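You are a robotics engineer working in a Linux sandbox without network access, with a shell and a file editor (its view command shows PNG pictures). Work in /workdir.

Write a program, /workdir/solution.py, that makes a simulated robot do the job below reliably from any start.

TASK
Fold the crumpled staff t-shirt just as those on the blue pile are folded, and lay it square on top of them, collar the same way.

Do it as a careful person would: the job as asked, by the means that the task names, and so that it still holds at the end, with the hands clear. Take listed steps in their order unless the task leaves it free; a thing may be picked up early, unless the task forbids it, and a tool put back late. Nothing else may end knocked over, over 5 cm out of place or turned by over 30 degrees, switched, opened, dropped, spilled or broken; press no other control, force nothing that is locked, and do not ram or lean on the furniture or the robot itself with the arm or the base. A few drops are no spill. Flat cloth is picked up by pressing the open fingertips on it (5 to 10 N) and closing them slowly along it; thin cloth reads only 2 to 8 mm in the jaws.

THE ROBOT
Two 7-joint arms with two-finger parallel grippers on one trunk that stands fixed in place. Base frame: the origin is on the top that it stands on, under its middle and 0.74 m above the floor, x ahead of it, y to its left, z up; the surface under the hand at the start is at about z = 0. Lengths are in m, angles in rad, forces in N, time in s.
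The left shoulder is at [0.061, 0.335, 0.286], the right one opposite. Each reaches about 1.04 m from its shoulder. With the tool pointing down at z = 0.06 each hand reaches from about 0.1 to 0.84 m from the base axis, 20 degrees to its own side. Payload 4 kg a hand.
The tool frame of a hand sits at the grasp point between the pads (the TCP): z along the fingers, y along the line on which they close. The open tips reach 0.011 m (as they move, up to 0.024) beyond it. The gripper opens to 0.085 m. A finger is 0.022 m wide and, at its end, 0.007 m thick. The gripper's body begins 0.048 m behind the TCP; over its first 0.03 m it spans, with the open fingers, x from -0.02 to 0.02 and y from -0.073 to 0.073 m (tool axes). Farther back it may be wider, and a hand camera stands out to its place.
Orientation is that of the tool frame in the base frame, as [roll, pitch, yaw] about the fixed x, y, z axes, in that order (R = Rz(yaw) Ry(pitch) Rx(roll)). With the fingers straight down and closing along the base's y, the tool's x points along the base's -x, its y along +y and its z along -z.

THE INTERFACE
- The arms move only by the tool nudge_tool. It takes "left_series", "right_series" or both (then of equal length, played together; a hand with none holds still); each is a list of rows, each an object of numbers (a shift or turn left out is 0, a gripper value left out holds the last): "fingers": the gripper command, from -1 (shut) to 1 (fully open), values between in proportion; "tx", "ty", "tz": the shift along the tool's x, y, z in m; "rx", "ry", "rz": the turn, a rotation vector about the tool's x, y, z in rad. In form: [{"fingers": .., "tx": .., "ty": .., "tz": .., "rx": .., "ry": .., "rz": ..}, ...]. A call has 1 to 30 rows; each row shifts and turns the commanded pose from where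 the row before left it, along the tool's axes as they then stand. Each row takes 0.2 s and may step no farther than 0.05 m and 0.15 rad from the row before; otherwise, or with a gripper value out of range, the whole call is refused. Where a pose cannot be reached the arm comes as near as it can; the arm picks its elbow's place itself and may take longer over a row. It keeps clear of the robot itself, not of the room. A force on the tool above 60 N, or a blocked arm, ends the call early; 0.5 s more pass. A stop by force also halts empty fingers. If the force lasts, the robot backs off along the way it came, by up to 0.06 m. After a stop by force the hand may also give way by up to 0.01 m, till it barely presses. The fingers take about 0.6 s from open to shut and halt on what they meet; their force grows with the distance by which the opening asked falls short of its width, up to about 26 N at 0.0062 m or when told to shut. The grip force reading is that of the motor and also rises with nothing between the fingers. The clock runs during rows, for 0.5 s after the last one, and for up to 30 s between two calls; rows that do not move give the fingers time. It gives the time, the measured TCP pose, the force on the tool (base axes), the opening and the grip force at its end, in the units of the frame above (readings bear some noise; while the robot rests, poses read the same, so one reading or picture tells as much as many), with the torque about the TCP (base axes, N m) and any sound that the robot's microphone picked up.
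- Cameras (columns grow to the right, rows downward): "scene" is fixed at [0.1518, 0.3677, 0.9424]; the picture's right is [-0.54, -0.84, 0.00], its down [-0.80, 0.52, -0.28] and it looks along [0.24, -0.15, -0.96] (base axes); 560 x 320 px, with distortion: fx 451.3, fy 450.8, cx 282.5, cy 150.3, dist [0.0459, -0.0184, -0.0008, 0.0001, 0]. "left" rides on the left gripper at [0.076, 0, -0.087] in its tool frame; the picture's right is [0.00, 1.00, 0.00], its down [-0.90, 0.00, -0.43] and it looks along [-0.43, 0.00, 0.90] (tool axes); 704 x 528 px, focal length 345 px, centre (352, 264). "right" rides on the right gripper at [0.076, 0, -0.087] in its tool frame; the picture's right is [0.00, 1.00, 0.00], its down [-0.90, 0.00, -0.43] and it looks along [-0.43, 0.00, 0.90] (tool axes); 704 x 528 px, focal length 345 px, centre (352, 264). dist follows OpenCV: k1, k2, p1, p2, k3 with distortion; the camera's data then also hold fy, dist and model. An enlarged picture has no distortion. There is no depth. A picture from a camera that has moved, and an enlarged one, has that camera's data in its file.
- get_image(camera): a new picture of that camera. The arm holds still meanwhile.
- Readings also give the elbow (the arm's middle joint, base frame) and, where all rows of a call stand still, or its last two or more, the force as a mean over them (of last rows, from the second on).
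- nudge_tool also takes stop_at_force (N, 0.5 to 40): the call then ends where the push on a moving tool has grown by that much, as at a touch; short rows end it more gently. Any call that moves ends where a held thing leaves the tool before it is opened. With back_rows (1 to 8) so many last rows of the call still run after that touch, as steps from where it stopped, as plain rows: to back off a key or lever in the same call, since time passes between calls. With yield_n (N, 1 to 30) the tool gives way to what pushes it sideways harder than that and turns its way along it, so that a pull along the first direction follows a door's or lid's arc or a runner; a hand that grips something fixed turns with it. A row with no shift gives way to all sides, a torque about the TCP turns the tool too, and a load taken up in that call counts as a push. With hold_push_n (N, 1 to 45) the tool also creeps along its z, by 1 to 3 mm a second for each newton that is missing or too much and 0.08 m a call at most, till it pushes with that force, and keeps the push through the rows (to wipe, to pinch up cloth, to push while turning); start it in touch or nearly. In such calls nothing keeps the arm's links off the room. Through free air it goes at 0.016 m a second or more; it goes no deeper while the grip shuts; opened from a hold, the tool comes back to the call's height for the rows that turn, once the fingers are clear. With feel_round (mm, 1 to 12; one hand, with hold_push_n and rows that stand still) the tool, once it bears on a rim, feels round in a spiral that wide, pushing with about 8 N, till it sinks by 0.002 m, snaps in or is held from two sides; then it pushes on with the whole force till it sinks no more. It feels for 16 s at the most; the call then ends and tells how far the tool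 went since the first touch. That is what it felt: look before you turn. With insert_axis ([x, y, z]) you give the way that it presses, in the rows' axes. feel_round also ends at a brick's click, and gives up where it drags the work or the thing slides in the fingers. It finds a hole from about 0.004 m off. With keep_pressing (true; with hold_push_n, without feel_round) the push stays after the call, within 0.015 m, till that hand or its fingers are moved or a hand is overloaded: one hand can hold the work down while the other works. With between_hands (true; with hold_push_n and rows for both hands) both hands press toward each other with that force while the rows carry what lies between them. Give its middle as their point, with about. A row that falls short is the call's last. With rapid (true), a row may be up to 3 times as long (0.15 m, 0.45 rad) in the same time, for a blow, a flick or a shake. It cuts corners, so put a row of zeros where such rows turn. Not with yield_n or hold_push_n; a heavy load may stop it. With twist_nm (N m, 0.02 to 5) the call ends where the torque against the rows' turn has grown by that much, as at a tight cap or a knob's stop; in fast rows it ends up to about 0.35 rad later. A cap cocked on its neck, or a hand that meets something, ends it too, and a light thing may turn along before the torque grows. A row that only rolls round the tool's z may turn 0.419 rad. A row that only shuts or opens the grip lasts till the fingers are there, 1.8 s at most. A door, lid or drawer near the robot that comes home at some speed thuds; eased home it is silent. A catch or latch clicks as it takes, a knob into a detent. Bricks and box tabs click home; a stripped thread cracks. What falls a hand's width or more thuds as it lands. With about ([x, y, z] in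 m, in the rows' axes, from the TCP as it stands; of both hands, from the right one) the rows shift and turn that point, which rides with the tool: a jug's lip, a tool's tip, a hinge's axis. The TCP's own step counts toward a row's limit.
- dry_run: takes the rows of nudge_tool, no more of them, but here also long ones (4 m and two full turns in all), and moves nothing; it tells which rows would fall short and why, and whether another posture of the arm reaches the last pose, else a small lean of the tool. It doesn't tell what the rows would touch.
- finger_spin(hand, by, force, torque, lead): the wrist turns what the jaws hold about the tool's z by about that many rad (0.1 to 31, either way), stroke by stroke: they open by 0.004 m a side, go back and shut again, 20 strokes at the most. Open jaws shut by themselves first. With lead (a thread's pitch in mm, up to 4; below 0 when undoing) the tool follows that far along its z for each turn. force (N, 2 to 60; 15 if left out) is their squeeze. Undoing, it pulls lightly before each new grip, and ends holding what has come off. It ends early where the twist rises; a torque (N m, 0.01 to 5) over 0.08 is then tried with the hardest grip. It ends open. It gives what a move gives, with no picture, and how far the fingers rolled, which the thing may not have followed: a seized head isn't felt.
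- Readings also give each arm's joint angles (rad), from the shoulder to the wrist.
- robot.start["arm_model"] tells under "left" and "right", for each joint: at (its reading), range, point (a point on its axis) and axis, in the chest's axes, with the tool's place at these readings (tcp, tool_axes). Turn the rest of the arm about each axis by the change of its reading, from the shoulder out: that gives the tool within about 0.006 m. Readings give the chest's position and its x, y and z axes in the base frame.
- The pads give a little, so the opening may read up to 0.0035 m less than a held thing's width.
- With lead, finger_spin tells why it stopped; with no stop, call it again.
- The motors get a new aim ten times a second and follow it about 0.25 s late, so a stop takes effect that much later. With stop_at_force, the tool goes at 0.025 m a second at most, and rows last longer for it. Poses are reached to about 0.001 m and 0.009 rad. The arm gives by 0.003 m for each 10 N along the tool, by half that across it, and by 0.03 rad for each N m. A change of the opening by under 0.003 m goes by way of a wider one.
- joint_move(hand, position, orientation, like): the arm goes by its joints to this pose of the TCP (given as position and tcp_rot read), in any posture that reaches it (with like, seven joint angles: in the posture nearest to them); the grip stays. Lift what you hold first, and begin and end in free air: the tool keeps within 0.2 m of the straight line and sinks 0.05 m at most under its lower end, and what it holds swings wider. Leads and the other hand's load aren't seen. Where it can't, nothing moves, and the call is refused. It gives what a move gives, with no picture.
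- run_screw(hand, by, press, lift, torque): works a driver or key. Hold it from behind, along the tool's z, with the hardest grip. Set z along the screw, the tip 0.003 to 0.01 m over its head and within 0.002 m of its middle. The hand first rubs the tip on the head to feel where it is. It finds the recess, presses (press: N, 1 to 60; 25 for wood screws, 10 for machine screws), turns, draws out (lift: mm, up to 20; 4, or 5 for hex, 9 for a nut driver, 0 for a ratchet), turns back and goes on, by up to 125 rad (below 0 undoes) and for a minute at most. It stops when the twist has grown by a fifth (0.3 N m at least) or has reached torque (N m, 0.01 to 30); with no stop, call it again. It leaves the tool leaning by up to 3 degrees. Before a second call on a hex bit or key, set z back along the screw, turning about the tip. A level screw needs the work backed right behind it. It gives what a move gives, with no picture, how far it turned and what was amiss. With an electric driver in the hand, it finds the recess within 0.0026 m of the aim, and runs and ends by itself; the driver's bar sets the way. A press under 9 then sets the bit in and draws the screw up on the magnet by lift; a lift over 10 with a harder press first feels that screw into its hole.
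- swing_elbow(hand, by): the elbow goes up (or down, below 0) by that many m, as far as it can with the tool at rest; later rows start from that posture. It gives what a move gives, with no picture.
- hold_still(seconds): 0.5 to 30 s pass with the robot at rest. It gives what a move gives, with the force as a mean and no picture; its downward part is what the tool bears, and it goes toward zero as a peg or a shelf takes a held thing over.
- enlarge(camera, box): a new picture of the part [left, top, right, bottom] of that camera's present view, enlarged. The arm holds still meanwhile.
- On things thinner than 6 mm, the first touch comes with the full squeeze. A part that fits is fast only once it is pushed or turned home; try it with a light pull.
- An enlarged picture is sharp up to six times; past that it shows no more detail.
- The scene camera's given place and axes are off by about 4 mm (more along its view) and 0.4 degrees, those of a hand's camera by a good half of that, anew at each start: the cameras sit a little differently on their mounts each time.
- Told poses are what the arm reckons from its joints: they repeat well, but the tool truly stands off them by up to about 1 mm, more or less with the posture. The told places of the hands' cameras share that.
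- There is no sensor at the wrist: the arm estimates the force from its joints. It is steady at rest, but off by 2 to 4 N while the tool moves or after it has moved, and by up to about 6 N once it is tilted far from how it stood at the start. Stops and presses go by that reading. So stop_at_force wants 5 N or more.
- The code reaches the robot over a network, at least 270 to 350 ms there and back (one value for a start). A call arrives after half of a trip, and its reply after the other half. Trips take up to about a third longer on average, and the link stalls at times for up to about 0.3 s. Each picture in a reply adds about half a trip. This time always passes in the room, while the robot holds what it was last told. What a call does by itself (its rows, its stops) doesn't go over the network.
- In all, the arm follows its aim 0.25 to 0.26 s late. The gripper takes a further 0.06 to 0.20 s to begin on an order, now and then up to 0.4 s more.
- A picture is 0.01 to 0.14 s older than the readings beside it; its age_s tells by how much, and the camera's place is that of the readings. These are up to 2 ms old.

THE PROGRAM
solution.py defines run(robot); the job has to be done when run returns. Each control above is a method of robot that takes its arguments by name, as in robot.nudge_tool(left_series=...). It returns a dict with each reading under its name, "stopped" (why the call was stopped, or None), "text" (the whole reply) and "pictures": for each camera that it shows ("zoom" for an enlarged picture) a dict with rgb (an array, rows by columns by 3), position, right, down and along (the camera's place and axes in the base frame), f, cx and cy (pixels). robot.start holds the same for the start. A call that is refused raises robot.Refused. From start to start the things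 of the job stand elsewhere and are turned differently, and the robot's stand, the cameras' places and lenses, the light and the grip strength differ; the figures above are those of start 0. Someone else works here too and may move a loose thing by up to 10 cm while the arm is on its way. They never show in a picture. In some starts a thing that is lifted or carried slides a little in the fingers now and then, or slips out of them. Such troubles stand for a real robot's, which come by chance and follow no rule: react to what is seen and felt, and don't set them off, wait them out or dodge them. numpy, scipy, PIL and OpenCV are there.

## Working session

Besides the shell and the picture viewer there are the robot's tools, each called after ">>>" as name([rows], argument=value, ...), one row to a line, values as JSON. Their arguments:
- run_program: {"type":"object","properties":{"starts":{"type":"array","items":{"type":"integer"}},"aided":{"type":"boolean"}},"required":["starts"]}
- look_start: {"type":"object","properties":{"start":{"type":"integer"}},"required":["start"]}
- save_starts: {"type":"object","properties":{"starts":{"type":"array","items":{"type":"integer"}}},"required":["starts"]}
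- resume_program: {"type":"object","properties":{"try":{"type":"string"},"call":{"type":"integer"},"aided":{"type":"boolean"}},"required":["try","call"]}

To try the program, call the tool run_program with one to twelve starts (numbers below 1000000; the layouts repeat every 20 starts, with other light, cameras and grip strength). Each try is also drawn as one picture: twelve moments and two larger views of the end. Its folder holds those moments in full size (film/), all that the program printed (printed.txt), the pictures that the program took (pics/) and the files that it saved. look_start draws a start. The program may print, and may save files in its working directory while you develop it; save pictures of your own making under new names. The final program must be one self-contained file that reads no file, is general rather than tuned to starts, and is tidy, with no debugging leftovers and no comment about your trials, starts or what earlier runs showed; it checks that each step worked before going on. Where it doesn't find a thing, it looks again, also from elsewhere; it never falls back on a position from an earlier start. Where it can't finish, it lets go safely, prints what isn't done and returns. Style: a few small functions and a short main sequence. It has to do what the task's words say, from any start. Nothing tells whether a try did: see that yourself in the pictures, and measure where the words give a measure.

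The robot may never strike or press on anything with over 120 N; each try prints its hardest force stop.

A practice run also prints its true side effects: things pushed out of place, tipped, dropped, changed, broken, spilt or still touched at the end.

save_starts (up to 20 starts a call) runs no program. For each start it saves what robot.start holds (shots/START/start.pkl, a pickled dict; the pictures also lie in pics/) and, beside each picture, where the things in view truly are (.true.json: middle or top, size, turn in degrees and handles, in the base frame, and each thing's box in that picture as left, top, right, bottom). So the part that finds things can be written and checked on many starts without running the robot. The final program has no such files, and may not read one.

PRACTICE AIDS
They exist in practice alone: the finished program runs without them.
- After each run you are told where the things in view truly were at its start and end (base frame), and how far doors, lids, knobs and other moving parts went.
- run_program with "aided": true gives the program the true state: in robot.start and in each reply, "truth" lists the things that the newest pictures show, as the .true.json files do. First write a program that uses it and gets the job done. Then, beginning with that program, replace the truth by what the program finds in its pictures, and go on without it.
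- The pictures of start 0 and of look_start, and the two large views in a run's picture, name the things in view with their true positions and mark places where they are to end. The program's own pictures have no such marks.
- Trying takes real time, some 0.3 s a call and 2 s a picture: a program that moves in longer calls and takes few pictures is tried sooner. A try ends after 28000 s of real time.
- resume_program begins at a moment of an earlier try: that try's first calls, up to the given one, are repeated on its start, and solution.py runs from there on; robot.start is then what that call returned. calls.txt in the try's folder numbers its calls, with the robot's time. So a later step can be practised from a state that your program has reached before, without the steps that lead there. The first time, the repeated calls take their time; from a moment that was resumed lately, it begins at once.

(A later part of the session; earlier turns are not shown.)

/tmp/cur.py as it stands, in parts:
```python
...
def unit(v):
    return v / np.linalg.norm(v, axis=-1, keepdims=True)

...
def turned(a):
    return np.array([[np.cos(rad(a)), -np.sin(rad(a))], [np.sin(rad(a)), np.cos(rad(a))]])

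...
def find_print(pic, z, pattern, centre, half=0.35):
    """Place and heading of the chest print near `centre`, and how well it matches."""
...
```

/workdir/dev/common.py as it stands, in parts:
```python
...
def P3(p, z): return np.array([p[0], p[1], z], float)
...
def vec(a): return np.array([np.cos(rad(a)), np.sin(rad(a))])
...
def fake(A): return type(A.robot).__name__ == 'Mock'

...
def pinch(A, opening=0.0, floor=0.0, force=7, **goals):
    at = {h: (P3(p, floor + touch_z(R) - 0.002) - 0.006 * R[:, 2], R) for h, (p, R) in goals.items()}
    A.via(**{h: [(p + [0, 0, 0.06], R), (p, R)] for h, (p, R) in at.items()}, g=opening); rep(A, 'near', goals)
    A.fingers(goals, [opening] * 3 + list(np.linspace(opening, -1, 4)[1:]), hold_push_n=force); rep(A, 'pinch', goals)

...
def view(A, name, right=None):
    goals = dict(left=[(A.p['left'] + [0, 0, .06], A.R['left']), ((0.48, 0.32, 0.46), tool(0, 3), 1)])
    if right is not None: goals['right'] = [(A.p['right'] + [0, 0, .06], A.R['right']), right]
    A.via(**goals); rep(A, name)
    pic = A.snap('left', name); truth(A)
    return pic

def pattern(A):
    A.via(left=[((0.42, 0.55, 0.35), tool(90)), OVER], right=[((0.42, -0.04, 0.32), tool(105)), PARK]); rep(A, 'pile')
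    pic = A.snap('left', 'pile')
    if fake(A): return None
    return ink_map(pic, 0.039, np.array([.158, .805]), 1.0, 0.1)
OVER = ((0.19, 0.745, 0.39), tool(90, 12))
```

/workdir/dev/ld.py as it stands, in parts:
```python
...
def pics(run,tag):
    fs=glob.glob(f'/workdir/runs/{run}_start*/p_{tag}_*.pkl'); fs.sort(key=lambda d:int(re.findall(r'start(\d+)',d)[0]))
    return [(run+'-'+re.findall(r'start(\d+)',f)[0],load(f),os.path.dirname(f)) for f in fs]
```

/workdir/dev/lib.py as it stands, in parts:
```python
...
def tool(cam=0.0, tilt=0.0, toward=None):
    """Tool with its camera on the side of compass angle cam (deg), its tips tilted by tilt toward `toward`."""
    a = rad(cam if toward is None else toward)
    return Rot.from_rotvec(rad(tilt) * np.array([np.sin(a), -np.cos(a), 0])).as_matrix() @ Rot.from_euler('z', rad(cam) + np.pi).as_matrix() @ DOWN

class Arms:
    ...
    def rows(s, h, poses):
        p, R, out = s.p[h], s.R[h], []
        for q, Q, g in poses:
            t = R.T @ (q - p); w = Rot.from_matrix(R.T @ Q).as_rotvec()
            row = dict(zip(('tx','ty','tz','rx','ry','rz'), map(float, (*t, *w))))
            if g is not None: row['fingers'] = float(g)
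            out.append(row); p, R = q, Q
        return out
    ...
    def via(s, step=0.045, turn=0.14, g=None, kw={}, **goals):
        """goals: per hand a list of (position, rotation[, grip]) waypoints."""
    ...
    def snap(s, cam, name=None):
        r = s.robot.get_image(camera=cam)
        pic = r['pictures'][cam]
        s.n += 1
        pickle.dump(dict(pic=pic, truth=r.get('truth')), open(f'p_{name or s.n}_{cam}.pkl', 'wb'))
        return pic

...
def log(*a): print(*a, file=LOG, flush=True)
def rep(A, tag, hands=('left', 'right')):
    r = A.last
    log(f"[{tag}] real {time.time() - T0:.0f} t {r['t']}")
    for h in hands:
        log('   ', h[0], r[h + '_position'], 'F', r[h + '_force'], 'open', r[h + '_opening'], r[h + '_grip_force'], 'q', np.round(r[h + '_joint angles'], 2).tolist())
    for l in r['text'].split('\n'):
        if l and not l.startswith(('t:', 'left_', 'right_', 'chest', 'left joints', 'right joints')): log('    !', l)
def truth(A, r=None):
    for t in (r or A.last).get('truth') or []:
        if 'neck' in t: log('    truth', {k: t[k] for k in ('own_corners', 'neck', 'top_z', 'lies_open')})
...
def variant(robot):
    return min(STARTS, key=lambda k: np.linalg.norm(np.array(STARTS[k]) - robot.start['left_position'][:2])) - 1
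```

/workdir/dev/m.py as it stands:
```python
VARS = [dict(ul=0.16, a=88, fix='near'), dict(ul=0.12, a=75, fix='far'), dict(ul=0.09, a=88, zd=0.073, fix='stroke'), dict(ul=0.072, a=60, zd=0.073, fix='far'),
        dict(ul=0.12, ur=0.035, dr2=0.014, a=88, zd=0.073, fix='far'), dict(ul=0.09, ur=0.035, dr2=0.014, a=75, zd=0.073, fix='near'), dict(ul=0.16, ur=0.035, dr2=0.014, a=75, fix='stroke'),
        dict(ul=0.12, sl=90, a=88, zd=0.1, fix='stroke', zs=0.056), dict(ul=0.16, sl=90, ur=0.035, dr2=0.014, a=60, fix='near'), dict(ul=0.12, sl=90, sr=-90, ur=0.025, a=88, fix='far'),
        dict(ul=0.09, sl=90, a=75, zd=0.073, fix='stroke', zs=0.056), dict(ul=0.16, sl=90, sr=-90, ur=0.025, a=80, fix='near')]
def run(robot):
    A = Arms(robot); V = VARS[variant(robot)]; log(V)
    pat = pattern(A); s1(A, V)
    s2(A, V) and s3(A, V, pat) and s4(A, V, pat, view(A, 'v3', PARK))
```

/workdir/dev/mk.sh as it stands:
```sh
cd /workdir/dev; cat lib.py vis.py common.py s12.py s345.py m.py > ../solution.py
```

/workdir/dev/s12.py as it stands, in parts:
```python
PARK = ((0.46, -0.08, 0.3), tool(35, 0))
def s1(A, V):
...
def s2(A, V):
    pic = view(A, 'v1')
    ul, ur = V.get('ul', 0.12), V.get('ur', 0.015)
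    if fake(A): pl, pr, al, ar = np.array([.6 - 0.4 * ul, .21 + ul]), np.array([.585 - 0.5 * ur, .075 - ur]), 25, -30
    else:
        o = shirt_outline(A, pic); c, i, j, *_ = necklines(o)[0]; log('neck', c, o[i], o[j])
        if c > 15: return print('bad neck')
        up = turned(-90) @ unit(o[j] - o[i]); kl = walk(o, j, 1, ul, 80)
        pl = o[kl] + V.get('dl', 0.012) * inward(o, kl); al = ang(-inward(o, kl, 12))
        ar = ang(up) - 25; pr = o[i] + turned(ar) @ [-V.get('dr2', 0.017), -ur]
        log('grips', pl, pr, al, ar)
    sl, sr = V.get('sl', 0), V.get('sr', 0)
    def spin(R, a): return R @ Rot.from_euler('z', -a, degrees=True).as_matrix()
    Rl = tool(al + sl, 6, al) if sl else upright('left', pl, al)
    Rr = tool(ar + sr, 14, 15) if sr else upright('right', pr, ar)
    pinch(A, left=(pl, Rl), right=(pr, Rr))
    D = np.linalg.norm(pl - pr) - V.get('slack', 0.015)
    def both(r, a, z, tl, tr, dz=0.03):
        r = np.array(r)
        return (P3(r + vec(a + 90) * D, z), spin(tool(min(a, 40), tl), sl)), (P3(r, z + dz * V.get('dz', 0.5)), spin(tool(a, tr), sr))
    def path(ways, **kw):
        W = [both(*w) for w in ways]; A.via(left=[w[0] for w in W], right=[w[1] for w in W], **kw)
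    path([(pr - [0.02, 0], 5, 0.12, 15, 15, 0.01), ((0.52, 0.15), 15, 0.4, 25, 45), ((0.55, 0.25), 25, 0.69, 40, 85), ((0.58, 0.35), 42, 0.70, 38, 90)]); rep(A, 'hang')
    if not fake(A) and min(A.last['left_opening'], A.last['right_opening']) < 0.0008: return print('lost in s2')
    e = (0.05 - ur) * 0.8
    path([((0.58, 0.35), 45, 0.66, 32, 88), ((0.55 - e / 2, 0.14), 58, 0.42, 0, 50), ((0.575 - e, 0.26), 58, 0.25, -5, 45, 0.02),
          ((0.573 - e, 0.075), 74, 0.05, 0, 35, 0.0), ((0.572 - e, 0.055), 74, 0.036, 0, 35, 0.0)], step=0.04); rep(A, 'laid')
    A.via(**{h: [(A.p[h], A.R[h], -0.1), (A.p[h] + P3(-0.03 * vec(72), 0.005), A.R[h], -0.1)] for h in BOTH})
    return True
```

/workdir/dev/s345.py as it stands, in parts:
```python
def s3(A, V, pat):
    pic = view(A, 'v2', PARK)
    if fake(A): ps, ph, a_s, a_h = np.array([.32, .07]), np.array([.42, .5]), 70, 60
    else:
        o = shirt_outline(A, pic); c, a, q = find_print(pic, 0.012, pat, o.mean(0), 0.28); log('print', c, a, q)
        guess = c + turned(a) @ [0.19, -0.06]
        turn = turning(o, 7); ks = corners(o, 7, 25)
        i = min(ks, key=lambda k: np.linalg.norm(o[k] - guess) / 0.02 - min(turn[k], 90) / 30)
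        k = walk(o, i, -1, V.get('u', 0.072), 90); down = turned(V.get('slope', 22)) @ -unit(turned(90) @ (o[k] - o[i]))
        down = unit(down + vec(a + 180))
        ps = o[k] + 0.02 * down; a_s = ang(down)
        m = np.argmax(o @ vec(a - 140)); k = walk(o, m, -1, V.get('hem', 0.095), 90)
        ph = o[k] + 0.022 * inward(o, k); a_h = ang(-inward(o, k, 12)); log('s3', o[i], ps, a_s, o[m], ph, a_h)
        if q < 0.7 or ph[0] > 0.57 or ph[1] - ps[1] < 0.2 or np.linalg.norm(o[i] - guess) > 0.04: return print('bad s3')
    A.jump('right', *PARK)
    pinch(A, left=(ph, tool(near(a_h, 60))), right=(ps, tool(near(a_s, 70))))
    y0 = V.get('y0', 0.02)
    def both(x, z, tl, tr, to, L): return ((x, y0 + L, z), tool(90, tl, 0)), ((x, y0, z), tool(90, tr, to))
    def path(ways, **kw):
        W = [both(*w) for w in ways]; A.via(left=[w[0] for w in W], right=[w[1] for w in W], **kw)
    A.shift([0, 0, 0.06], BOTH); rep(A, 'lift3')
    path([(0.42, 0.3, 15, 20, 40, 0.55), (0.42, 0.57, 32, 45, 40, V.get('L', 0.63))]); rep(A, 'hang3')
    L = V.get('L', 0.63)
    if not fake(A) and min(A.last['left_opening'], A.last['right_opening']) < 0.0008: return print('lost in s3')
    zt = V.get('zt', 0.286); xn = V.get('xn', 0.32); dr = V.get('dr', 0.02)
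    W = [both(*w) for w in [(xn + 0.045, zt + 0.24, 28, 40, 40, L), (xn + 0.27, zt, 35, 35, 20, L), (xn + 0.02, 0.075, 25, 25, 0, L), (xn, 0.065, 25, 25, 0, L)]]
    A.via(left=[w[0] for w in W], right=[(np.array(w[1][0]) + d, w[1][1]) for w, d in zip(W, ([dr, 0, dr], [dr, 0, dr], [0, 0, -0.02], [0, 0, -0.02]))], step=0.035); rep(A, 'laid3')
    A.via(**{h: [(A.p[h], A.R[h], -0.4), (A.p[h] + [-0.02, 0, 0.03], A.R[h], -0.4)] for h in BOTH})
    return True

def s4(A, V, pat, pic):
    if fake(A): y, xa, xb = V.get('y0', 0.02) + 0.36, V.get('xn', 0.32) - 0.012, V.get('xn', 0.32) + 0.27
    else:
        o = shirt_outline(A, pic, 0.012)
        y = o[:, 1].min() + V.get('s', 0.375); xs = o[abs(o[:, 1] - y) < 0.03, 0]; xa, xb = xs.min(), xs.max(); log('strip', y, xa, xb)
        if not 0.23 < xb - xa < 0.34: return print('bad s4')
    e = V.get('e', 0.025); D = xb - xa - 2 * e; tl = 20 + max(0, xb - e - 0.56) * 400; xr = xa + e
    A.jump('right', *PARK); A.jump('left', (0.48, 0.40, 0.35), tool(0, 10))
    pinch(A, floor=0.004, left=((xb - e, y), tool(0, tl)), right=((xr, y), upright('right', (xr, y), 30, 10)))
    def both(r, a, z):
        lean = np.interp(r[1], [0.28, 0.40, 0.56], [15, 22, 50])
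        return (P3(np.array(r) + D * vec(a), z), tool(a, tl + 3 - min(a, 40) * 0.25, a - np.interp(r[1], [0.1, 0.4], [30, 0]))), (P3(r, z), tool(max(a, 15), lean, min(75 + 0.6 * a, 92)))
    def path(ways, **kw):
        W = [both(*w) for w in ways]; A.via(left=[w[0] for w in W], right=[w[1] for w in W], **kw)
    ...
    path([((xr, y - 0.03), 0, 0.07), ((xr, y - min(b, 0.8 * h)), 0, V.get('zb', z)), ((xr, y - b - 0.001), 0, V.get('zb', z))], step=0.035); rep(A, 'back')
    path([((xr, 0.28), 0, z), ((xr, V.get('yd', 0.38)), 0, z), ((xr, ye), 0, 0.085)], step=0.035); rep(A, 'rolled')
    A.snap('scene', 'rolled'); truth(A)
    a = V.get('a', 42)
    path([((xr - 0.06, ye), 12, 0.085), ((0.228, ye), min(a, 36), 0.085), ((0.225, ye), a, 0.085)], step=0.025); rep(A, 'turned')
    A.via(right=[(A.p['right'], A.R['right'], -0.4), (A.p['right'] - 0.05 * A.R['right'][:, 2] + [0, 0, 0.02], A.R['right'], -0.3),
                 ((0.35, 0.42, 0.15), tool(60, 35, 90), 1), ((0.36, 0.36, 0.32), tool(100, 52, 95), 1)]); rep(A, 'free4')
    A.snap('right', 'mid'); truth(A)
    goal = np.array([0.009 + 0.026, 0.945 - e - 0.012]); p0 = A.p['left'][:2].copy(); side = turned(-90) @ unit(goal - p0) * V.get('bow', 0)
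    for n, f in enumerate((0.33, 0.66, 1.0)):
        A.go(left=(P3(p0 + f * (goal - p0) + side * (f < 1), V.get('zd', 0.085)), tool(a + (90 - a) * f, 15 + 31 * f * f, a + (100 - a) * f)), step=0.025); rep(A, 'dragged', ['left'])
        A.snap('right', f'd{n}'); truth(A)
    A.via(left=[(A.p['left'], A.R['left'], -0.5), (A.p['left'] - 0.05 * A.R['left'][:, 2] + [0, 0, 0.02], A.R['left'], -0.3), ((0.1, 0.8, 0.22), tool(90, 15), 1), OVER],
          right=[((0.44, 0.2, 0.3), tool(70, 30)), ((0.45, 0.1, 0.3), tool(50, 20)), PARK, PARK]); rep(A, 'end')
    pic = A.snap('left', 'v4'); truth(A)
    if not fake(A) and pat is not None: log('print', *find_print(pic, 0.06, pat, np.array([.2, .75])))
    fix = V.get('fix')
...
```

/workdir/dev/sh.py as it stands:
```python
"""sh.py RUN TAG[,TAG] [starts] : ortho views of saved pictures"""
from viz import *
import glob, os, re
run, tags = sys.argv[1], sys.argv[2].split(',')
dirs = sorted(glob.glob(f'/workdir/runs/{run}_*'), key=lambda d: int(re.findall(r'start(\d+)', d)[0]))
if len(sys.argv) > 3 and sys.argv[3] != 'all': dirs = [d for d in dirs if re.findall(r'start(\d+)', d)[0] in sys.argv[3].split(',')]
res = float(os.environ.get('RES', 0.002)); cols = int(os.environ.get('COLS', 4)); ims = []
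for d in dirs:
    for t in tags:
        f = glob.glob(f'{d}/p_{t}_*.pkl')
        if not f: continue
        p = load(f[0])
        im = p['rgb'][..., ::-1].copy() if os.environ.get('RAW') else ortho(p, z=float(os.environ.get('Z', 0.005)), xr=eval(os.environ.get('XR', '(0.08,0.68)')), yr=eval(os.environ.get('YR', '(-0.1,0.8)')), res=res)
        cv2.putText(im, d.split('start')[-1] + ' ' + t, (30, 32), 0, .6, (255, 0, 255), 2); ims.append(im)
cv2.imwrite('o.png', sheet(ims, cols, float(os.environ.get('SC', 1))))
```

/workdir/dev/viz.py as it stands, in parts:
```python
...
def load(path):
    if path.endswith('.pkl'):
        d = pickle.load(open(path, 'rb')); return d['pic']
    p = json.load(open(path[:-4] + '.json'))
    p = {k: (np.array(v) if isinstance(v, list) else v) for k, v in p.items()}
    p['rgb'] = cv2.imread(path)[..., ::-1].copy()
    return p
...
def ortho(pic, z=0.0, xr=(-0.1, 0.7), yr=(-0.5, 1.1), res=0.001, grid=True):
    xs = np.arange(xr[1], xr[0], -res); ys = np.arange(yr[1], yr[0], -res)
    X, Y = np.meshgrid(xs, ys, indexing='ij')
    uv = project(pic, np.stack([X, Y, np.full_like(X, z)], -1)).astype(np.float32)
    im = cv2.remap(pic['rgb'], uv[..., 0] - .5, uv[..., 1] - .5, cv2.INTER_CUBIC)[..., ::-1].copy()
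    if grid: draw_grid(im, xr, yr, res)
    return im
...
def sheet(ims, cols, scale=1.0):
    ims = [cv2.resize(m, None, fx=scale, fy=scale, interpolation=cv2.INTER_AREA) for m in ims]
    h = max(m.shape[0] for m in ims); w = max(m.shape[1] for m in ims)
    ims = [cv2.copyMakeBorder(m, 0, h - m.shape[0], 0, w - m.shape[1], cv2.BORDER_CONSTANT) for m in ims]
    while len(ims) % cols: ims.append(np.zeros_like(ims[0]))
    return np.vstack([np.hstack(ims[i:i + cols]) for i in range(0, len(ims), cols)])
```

```bash
cd /workdir/dev; python3 - <<'E'
s=open('s12.py').read()
s=s.replace("V.get('ul', 0.12), V.get('ur', 0.015)","V.get('ul', 0.16), V.get('ur', 0.028)").replace("V.get('dr2', 0.017)","V.get('dr2', 0.015)")
s=s.replace("    A.via(**{h: [(A.p[h], A.R[h], -0.1)","    A.collar = A.p['right'][:2] + (0.155 + ur) * vec(164) - 0.075 * vec(74)\n    A.via(**{h: [(A.p[h], A.R[h], -0.1)")
open('s12.py','w').write(s)
s=open('s345.py').read()
s=s.replace("guess = c + turned(a) @ [0.19, -0.06]","guess = A.collar; a = -105")
s=s.replace("log('s3', o[i],","log('s3', guess, o[i],").replace("V.get('zt', 0.286)","V.get('zt', 0.279)").replace("if q < 0.7 or","if")
s=s.replace("log('strip', y, xa, xb)","log('strip', y, xa, xb)\n        c3, a3, q3 = find_print(pic, 0.015, pat, o.mean(0), 0.3); log('print', c3, a3, q3)")
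a=s.index("    goal = np.array(")
s=s[:a]+'''    goal = np.array([0.009 + 0.017 + V.get('short', 0.005), 0.945 - e - V.get('gap', 0.012)]); p0 = A.p['left'][:2].copy(); side = turned(-90) @ unit(goal - p0) * V.get('bow', 0)
    for n, fs in enumerate(((0.15, 0.3, 0.45, 0.6), (0.75, 0.9, 1.0))):
        A.via(left=[(P3(p0 + f * (goal - p0) + side * 4 * f * (1 - f), V.get('zd', 0.085)), tool(a + (90 + V.get('spin', 0) - a) * f, 15 + 31 * f * f, a + (100 - a) * f)) for f in fs], step=0.025); rep(A, 'dragged', ['left'])
        if n == 0: A.snap('right', f'd{n}'); truth(A)
    A.via(left=[(A.p['left'], A.R['left'], -0.5), (A.p['left'] - 0.05 * A.R['left'][:, 2] + [0, 0, 0.02], A.R['left'], -0.3), ((0.1, 0.8, 0.22), tool(90, 15), 1), OVER],
          right=[((0.44, 0.2, 0.3), tool(70, 30)), ((0.45, 0.1, 0.3), tool(50, 20)), PARK, PARK]); rep(A, 'end')
    pic = A.snap('left', 'v4'); truth(A)
    if fake(A): c, b = np.array([.16, .79]), 0
    else: c, b, q = find_print(pic, 0.06, pat, np.array([.2, .75])); log('print', c, b, q)
    for n, fix in enumerate(V.get('fix', 'n')):
        far = goal + [-0.017, e]
        if fix == 'n':
            corner = far + turned(b - 2) @ [0, -(xb - xa)]; p = corner + turned(b) @ [0.028, 0.028]
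            d = np.array([min(0.009 - corner[0], 0) - 0.012, -0.005]); R = tool(90, 15, 135)
        else:
            p = c + turned(b) @ [0.155, 0.10]; d = np.array([0.01, 0.915 - p[1]]); R = tool(50, 40, 80)
        log('fix', p, d)
        pinch(A, floor=0.045, left=(p, R)); A.via(left=[(A.p['left'] + [0, 0, 0.012], R), (A.p['left'] + P3(d, 0.012), R)], step=0.01); rep(A, 'pulled', ['left'])
        A.via(left=[(A.p['left'], R, -0.5), (A.p['left'] + [0, 0, 0.04], R, -0.4), (OVER[0], OVER[1], 1)]); rep(A, 'over', ['left'])
        pic = A.snap('left', f'v{5 + n}'); truth(A)
        if not fake(A): c, b, q = find_print(pic, 0.06, pat, np.array([.2, .75])); log('print', c, b, q)
    return True
'''
open('s345.py','w').write(s)
open('m.py','w').write('''VARS = [dict(bow=0.02), dict(bow=0.035, ul=0.18), dict(bow=0.02, zd=0.073, ur=0.015), dict(bow=0.02, zd=0.105, ur=0.04), dict(bow=0, fix='fn', ul=0.18, ur=0.015), dict(a=25, bow=0.035, short=0.015),
        dict(a=55, bow=0.01, short=0.015, ul=0.175), dict(a=25, bow=0.02, spin=15, zd=0.073), dict(bow=0.03, gap=0.025, short=0.025, ul=0.2), dict(bow=0.015, spin=25, fix='f', ur=0.04, ul=0.18), dict(bow=0.04, e=0.04, gap=0.015), dict(a=12, bow=0.045, zd=0.078)]
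def run(robot):
    A = Arms(robot); V = VARS[variant(robot)]; log(V)
    pat = pattern(A); s1(A, V)
    s2(A, V) and s3(A, V, pat) and s4(A, V, pat, view(A, 'v3', PARK))
''')
E
grep -n "min(a, 36)" s345.py; sh mk.sh; python3 mock.py 1 2 3 4 5 6 7 8 9 10 11 12
```

```text
51:    path([((xr - 0.06, ye), 12, 0.085), ((0.228, ye), min(a, 36), 0.085), ((0.225, ye), a, 0.085)], step=0.025); rep(A, 'turned')
=== start 1
sim time 119
=== start 2
   WARN call 15 {'left j4': 2.5}
sim time 119
=== start 3
sim time 119
=== start 4
sim time 119
=== start 5
   WARN call 15 {'left j4': 2.49}
sim time 130
=== start 6
sim time 119
=== start 7
   WARN call 15 {'left j4': 2.49}
sim time 120
=== start 8
sim time 119
=== start 9
   WARN call 15 {'left j4': 2.5, 'left SHORT': 0.005, 'left j7': -3.03}
   WARN call 16 {'left j4': 2.5, 'left j7': -3.04}
   WARN call 17 {'left j6': 2.01}
sim time 120
=== start 10
   WARN call 15 {'left j4': 2.48}
   WARN call 16 {'left j4': 2.48}
sim time 120
=== start 11
   WARN call 30 {'Lplug-Rcam': 0.015}
   WARN call 32 {'Lwrist-Rvis': 0.017, 'Lplug-Rcam': 0.008}
   WARN call 33 {'Lplug-Rcam': 0.006, 'Lwrist-Rvis': 0.015}
sim time 119
=== start 12
sim time 120
```

```bash
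cd /workdir/dev; sed -i 's/ul=0.2)/ul=0.15)/; s/e=0.04, gap=0.015/e=0.032, gap=0.015/' m.py; sh mk.sh; python3 mock.py 9 11
```

```text
=== start 9
sim time 120
=== start 11
sim time 119
```

>>> run_program(starts=[1,2,3,4,5,6,7,8,9,10,11,12], aided=true)

```text
start 1: the program ran to its end; ended at 150 s after 47 calls; force stops 0; side effects: none; picture: runs/013_start1/film.png
truly, at the start (base frame, m): crumpled staff t-shirt middle [0.264, 0.473, 0.021], its own corners (two of the hem, then the upper outer ends) [[0.158, 0.571, 0.002], [0.144, 0.439, 0.001], [0.151, 0.586, 0.025], [0.352, 0.479, 0.027]], the middle of its top edge [0.474, 0.565, 0.002], 27% lying open
truly, at the end (base frame, m): crumpled staff t-shirt middle [0.184, 0.798, 0.055], its own corners (two of the hem, then the upper outer ends) [[0.273, 0.837, 0.044], [0.286, 0.747, 0.043], [0.246, 0.849, 0.054], [0.259, 0.745, 0.044]], the middle of its top edge [0.378, 0.766, 0.041], 29% lying open; folded staff t-shirt middle [0.192, 0.804, 0.029], turned -89.0 degrees; folded staff t-shirt middle [0.201, 0.795, 0.009], turned -91.0 degrees

start 2: the program ran to its end; ended at 152 s after 47 calls; force stops 0; side effects: none; picture: runs/013_start2/film.png
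truly, at the start (base frame, m): crumpled staff t-shirt middle [0.243, 0.455, 0.021], its own corners (two of the hem, then the upper outer ends) [[0.15, 0.565, 0.002], [0.12, 0.436, 0.001], [0.145, 0.581, 0.025], [0.331, 0.449, 0.027]], the middle of its top edge [0.462, 0.52, 0.002], 27% lying open
truly, at the end (base frame, m): crumpled staff t-shirt middle [0.178, 0.797, 0.052], its own corners (two of the hem, then the upper outer ends) [[0.286, 0.862, 0.05], [0.285, 0.714, 0.047], [0.285, 0.82, 0.054], [0.256, 0.761, 0.044]], the middle of its top edge [0.358, 0.789, 0.041], 30% lying open; folded staff t-shirt middle [0.195, 0.802, 0.029], turned -89.0 degrees; folded staff t-shirt middle [0.201, 0.794, 0.009], turned -91.0 degrees

start 3: the program ran to its end; ended at 156 s after 47 calls; force stops 0; side effects: none; picture: runs/013_start3/film.png
truly, at the start (base frame, m): crumpled staff t-shirt middle [0.255, 0.477, 0.021], its own corners (two of the hem, then the upper outer ends) [[0.152, 0.579, 0.002], [0.134, 0.447, 0.001], [0.146, 0.594, 0.025], [0.343, 0.48, 0.027]], the middle of its top edge [0.467, 0.563, 0.002], 26% lying open; folded staff t-shirt middle [0.195, 0.802, 0.029], turned -89.0 degrees
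truly, at the end (base frame, m): crumpled staff t-shirt middle [0.194, 0.768, 0.053], its own corners (two of the hem, then the upper outer ends) [[0.291, 0.855, 0.048], [0.283, 0.714, 0.049], [0.275, 0.783, 0.051], [0.212, 0.795, 0.044]], the middle of its top edge [0.389, 0.737, 0.025], 29% lying open; folded staff t-shirt middle [0.185, 0.808, 0.029], turned -90.0 degrees; folded staff t-shirt middle [0.2, 0.796, 0.009], turned -91.0 degrees

start 4: the program ran to its end; ended at 152 s after 47 calls; force stops 0; side effects: none; picture: runs/013_start4/film.png
truly, at the start (base frame, m): crumpled staff t-shirt middle [0.251, 0.463, 0.021], its own corners (two of the hem, then the upper outer ends) [[0.157, 0.573, 0.002], [0.128, 0.443, 0.001], [0.152, 0.588, 0.025], [0.339, 0.459, 0.027]], the middle of its top edge [0.469, 0.531, 0.002], 27% lying open; folded staff t-shirt middle [0.195, 0.802, 0.029], turned -89.0 degrees; folded staff t-shirt middle [0.201, 0.794, 0.009], turned -91.0 degrees
truly, at the end (base frame, m): crumpled staff t-shirt middle [0.161, 0.775, 0.05], its own corners (two of the hem, then the upper outer ends) [[0.29, 0.797, 0.049], [0.275, 0.699, 0.048], [0.244, 0.823, 0.055], [0.225, 0.732, 0.05]], the middle of its top edge [0.348, 0.76, 0.041], 30% lying open; folded staff t-shirt middle [0.195, 0.802, 0.029], turned -89.0 degrees

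start 5: the program ran to its end; ended at 58 s after 18 calls; force stops 0; side effects: none; picture: runs/013_start5/film.png
truly, at the start (base frame, m): crumpled staff t-shirt middle [0.285, 0.465, 0.021], its own corners (two of the hem, then the upper outer ends) [[0.192, 0.576, 0.002], [0.162, 0.446, 0.001], [0.187, 0.591, 0.025], [0.373, 0.459, 0.027]], the middle of its top edge [0.504, 0.529, 0.002], 27% lying open
truly, at the end (base frame, m): crumpled staff t-shirt middle [0.397, 0.254, 0.013], its own corners (two of the hem, then the upper outer ends) [[0.611, 0.341, 0.006], [0.285, 0.531, 0.003], [0.232, 0.245, 0.024], [0.512, 0.184, 0.018]], the middle of its top edge [0.42, 0.138, 0.007], 47% lying open
bad s3

start 6: the program ran to its end; ended at 154 s after 47 calls; force stops 0; side effects: none; picture: runs/013_start6/film.png
truly, at the start (base frame, m): crumpled staff t-shirt middle [0.237, 0.468, 0.021], its own corners (two of the hem, then the upper outer ends) [[0.136, 0.572, 0.002], [0.116, 0.44, 0.001], [0.13, 0.587, 0.025], [0.325, 0.469, 0.027]], the middle of its top edge [0.451, 0.549, 0.002], 27% lying open
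truly, at the end (base frame, m): crumpled staff t-shirt middle [0.171, 0.781, 0.051], its own corners (two of the hem, then the upper outer ends) [[0.286, 0.832, 0.048], [0.266, 0.703, 0.051], [0.246, 0.784, 0.059], [0.266, 0.761, 0.045]], the middle of its top edge [0.345, 0.735, 0.041], 30% lying open; folded staff t-shirt middle [0.195, 0.802, 0.029], turned -89.0 degrees; folded staff t-shirt middle [0.201, 0.794, 0.009], turned -91.0 degrees

start 7: the program ran to its end; ended at 64 s after 18 calls; force stops 0; side effects: none; picture: runs/013_start7/film.png
truly, at the start (base frame, m): crumpled staff t-shirt middle [0.231, 0.472, 0.021], its own corners (two of the hem, then the upper outer ends) [[0.129, 0.575, 0.002], [0.11, 0.443, 0.001], [0.123, 0.589, 0.025], [0.319, 0.473, 0.027]], the middle of its top edge [0.444, 0.554, 0.002], 27% lying open; folded staff t-shirt middle [0.195, 0.802, 0.029], turned -89.0 degrees; folded staff t-shirt middle [0.201, 0.794, 0.009], turned -91.0 degrees
truly, at the end (base frame, m): crumpled staff t-shirt middle [0.408, 0.248, 0.013], its own corners (two of the hem, then the upper outer ends) [[0.581, 0.32, 0.002], [0.288, 0.553, 0.002], [0.244, 0.243, 0.031], [0.484, 0.196, 0.025]], the middle of its top edge [0.455, 0.076, 0.016], 49% lying open
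bad s3

start 8: the program ran to its end; ended at 150 s after 47 calls; force stops 0; side effects: none; picture: runs/013_start8/film.png
truly, at the start (base frame, m): crumpled staff t-shirt middle [0.29, 0.446, 0.021], its own corners (two of the hem, then the upper outer ends) [[0.204, 0.563, 0.002], [0.166, 0.435, 0.001], [0.2, 0.578, 0.025], [0.377, 0.435, 0.027]], the middle of its top edge [0.513, 0.497, 0.002], 27% lying open; folded staff t-shirt middle [0.195, 0.802, 0.029], turned -89.0 degrees
truly, at the end (base frame, m): crumpled staff t-shirt middle [0.192, 0.813, 0.039], its own corners (two of the hem, then the upper outer ends) [[0.289, 0.856, 0.025], [0.297, 0.739, 0.024], [0.269, 0.857, 0.035], [0.277, 0.788, 0.023]], the middle of its top edge [0.369, 0.827, 0.002], 27% lying open; folded staff t-shirt middle [0.156, 0.805, 0.009], turned -87.0 degrees; folded staff t-shirt middle [-0.038, 0.783, 0.029], turned -79.0 degrees

start 9: the program ran to its end; ended at 58 s after 18 calls; force stops 0; side effects: none; picture: runs/013_start9/film.png
truly, at the start (base frame, m): crumpled staff t-shirt middle [0.3, 0.448, 0.021], its own corners (two of the hem, then the upper outer ends) [[0.204, 0.557, 0.002], [0.177, 0.426, 0.001], [0.199, 0.572, 0.025], [0.388, 0.444, 0.027]], the middle of its top edge [0.517, 0.518, 0.002], 26% lying open; folded staff t-shirt middle [0.195, 0.802, 0.029], turned -89.0 degrees; folded staff t-shirt middle [0.201, 0.794, 0.009], turned -91.0 degrees
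truly, at the end (base frame, m): crumpled staff t-shirt middle [0.417, 0.25, 0.015], its own corners (two of the hem, then the upper outer ends) [[0.604, 0.357, 0.002], [0.324, 0.499, 0.001], [0.237, 0.255, 0.03], [0.509, 0.203, 0.024]], the middle of its top edge [0.455, 0.083, 0.008], 44% lying open
bad s3

start 10: the program ran to its end; ended at 62 s after 18 calls; force stops 0; side effects: none; picture: runs/013_start10/film.png
truly, at the start (base frame, m): crumpled staff t-shirt middle [0.279, 0.462, 0.021], its own corners (two of the hem, then the upper outer ends) [[0.176, 0.563, 0.002], [0.158, 0.432, 0.001], [0.169, 0.578, 0.025], [0.367, 0.465, 0.027]], the middle of its top edge [0.491, 0.548, 0.002], 27% lying open
truly, at the end (base frame, m): crumpled staff t-shirt middle [0.414, 0.24, 0.015], its own corners (two of the hem, then the upper outer ends) [[0.58, 0.326, 0.001], [0.287, 0.525, 0.006], [0.239, 0.242, 0.021], [0.505, 0.2, 0.034]], the middle of its top edge [0.462, 0.079, 0.011], 47% lying open
bad s3

start 11: the program ran to its end; ended at 151 s after 47 calls; force stops 0; side effects: none; picture: runs/013_start11/film.png
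truly, at the start (base frame, m): crumpled staff t-shirt middle [0.265, 0.445, 0.021], its own corners (two of the hem, then the upper outer ends) [[0.173, 0.557, 0.002], [0.141, 0.428, 0.001], [0.168, 0.572, 0.025], [0.353, 0.439, 0.027]], the middle of its top edge [0.485, 0.508, 0.002], 26% lying open; folded staff t-shirt middle [0.195, 0.802, 0.029], turned -89.0 degrees; folded staff t-shirt middle [0.201, 0.794, 0.009], turned -91.0 degrees
truly, at the end (base frame, m): crumpled staff t-shirt middle [0.165, 0.767, 0.049], its own corners (two of the hem, then the upper outer ends) [[0.347, 0.894, 0.046], [0.274, 0.751, 0.055], [0.283, 0.79, 0.045], [0.202, 0.756, 0.053]], the middle of its top edge [0.33, 0.73, 0.041], 30% lying open; folded staff t-shirt middle [0.193, 0.803, 0.029], turned -89.0 degrees; folded staff t-shirt middle [0.2, 0.795, 0.009], turned -92.0 degrees

start 12: the program ran to its end; ended at 58 s after 18 calls; force stops 0; side effects: none; picture: runs/013_start12/film.png
truly, at the start (base frame, m): crumpled staff t-shirt middle [0.269, 0.48, 0.021], its own corners (two of the hem, then the upper outer ends) [[0.168, 0.584, 0.002], [0.148, 0.453, 0.001], [0.162, 0.599, 0.025], [0.357, 0.481, 0.027]], the middle of its top edge [0.483, 0.561, 0.002], 27% lying open
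truly, at the end (base frame, m): crumpled staff t-shirt middle [0.415, 0.269, 0.015], its own corners (two of the hem, then the upper outer ends) [[0.603, 0.329, 0.009], [0.322, 0.559, 0.002], [0.32, 0.237, 0.027], [0.539, 0.188, 0.025]], the middle of its top edge [0.437, 0.132, 0.009], 46% lying open
bad s3
```

```bash
cd /workdir/dev; XR='(0.12,0.68)' YR='(-0.06,0.64)' RES=0.0018 COLS=4 python3 sh.py 013 v2; cp o.png o1.png; cat > t4.py <<'E'
from viz import *
import glob,sys,re
run=sys.argv[1]; tags=sys.argv[2].split(','); rows=[]
B=dict(v3=(.01,(0.22,0.66),(-.05,.72)),mid=(.02,(0.15,0.66),(.3,.95)),d0=(.04,(0.05,0.56),(.5,1.)))
res=float(sys.argv[4]) if len(sys.argv)>4 else 0.002
for d in sorted(glob.glob(f'/workdir/runs/{run}_start*'),key=lambda d:int(re.findall(r'start(\d+)',d)[0])):
  s=re.findall(r'start(\d+)',d)[0]
  if len(sys.argv)>3 and sys.argv[3]!='all' and s not in sys.argv[3].split(','): continue
  if not glob.glob(f'{d}/p_{tags[0]}_*.pkl'): continue
  ims=[]; H=int(0.47/res)
  for t in tags:
    z,xr,yr=B.get(t,(.055,(-.04,0.43),(.58,.98))); f=glob.glob(f'{d}/p_{t}_*.pkl')
    if f:
      im=ortho(load(f[0]),z=z,xr=xr,yr=yr,res=res,grid=t in B); im=np.clip(im*1.25,0,255).astype(np.uint8)
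      if t not in B: cv2.rectangle(im,(int((yr[1]-.945)/res),int((xr[1]-.381)/res)),(int((yr[1]-.659)/res),int((xr[1]-.009)/res)),(0,255,255),1)
    else: im=np.zeros((H,int((yr[1]-yr[0])/res),3),np.uint8)
    im=cv2.copyMakeBorder(im,0,max(0,H-im.shape[0]),0,0,0)[:H]; cv2.putText(im,s+' '+t,(25,30),0,.5,(255,0,255),2); ims.append(im)
  rows.append(np.hstack(ims))
cv2.imwrite('o.png',sheet(rows,int(sys.argv[5]) if len(sys.argv)>5 else 1,1))
E
python3 t4.py 013 v3,d0,v4,v5 all 0.002 2; for s in 1 2 3 4 6 8 11; do grep -h -E "^\{|^fix|^strip|stopped in" ../runs/013_start$s/log.txt | grep -v '!' | cut -c1-170; grep -h "^print" ../runs/013_start$s/log.txt | tail -3; done
```

```text
{'bow': 0.02}
strip 0.34881973448186854 0.3200579425623919 0.6007118147024504
fix [0.03220532 0.68051709] [-0.012 -0.005]
print [0.14672555 0.70568095] -147.0 0.2896269
print [0.168 0.784] 0.0 0.95346856
print [0.168 0.782] 0.0 0.95885146
{'bow': 0.035, 'ul': 0.18}
strip 0.3564755082698298 0.30240676948096074 0.5823001127096165
fix [0.07352808 0.68773851] [-0.05353341 -0.005     ]
print [0.14091521 0.71350608] -145.5 0.30899432
print [0.194 0.814] 9.5 0.9017272
print [0.168 0.796] -8.0 0.9566176
{'bow': 0.02, 'zd': 0.073, 'ur': 0.015}
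strip 0.3594204863220232 0.3073270155093146 0.6025689789970294
fix [0.03868101 0.66649264] [-0.01442356 -0.005     ]
print [0.1468302  0.71527148] -141.0 0.38696444
print [0.148 0.732] 1.5 0.95674694
print [0.148 0.732] 0.0 0.95725775
{'bow': 0.02, 'zd': 0.105, 'ur': 0.04}
strip 0.35939917281914935 0.31188283714030995 0.5956838588052208
fix [0.03209549 0.67737186] [-0.012 -0.005]
print [0.14955875 0.71341581] -141.0 0.37006325
print [0.15  0.784] 0.0 0.9479362
print [0.142 0.782] -7.0 0.9718174
{'a': 25, 'bow': 0.035, 'short': 0.015}
strip 0.3691512704177363 0.31240366373512274 0.5870729402205004
fix [0.07020063 0.69016714] [-0.0485503 -0.005    ]
print [0.14574038 0.71612468] -138.5 0.39500204
print [0.176 0.794] 6.5 0.92027116
print [0.146 0.776] -14.0 0.955002
{'a': 25, 'bow': 0.02, 'spin': 15, 'zd': 0.073}
strip 0.350853946570408 0.3023664003614289 0.5793960407994975
fix [0.07103653 0.69007074] [-0.05076142 -0.005     ]
print [0.44598095 0.18804891] -87.0 0.97355914
print [-0.05  0.78] 9.0 0.87479484
print [-0.05   0.778] 10.0 0.8790463
{'bow': 0.04, 'e': 0.032, 'gap': 0.015}
strip 0.3660108494898319 0.30969265155179504 0.5925519017426046
fix [0.08039184 0.68345143] [-0.06124894 -0.005     ]
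print [0.15073712 0.71806848] -137.5 0.39432874
print [0.168 0.774] 11.0 0.94132775
print [0.124 0.754] -8.0 0.94553906
```

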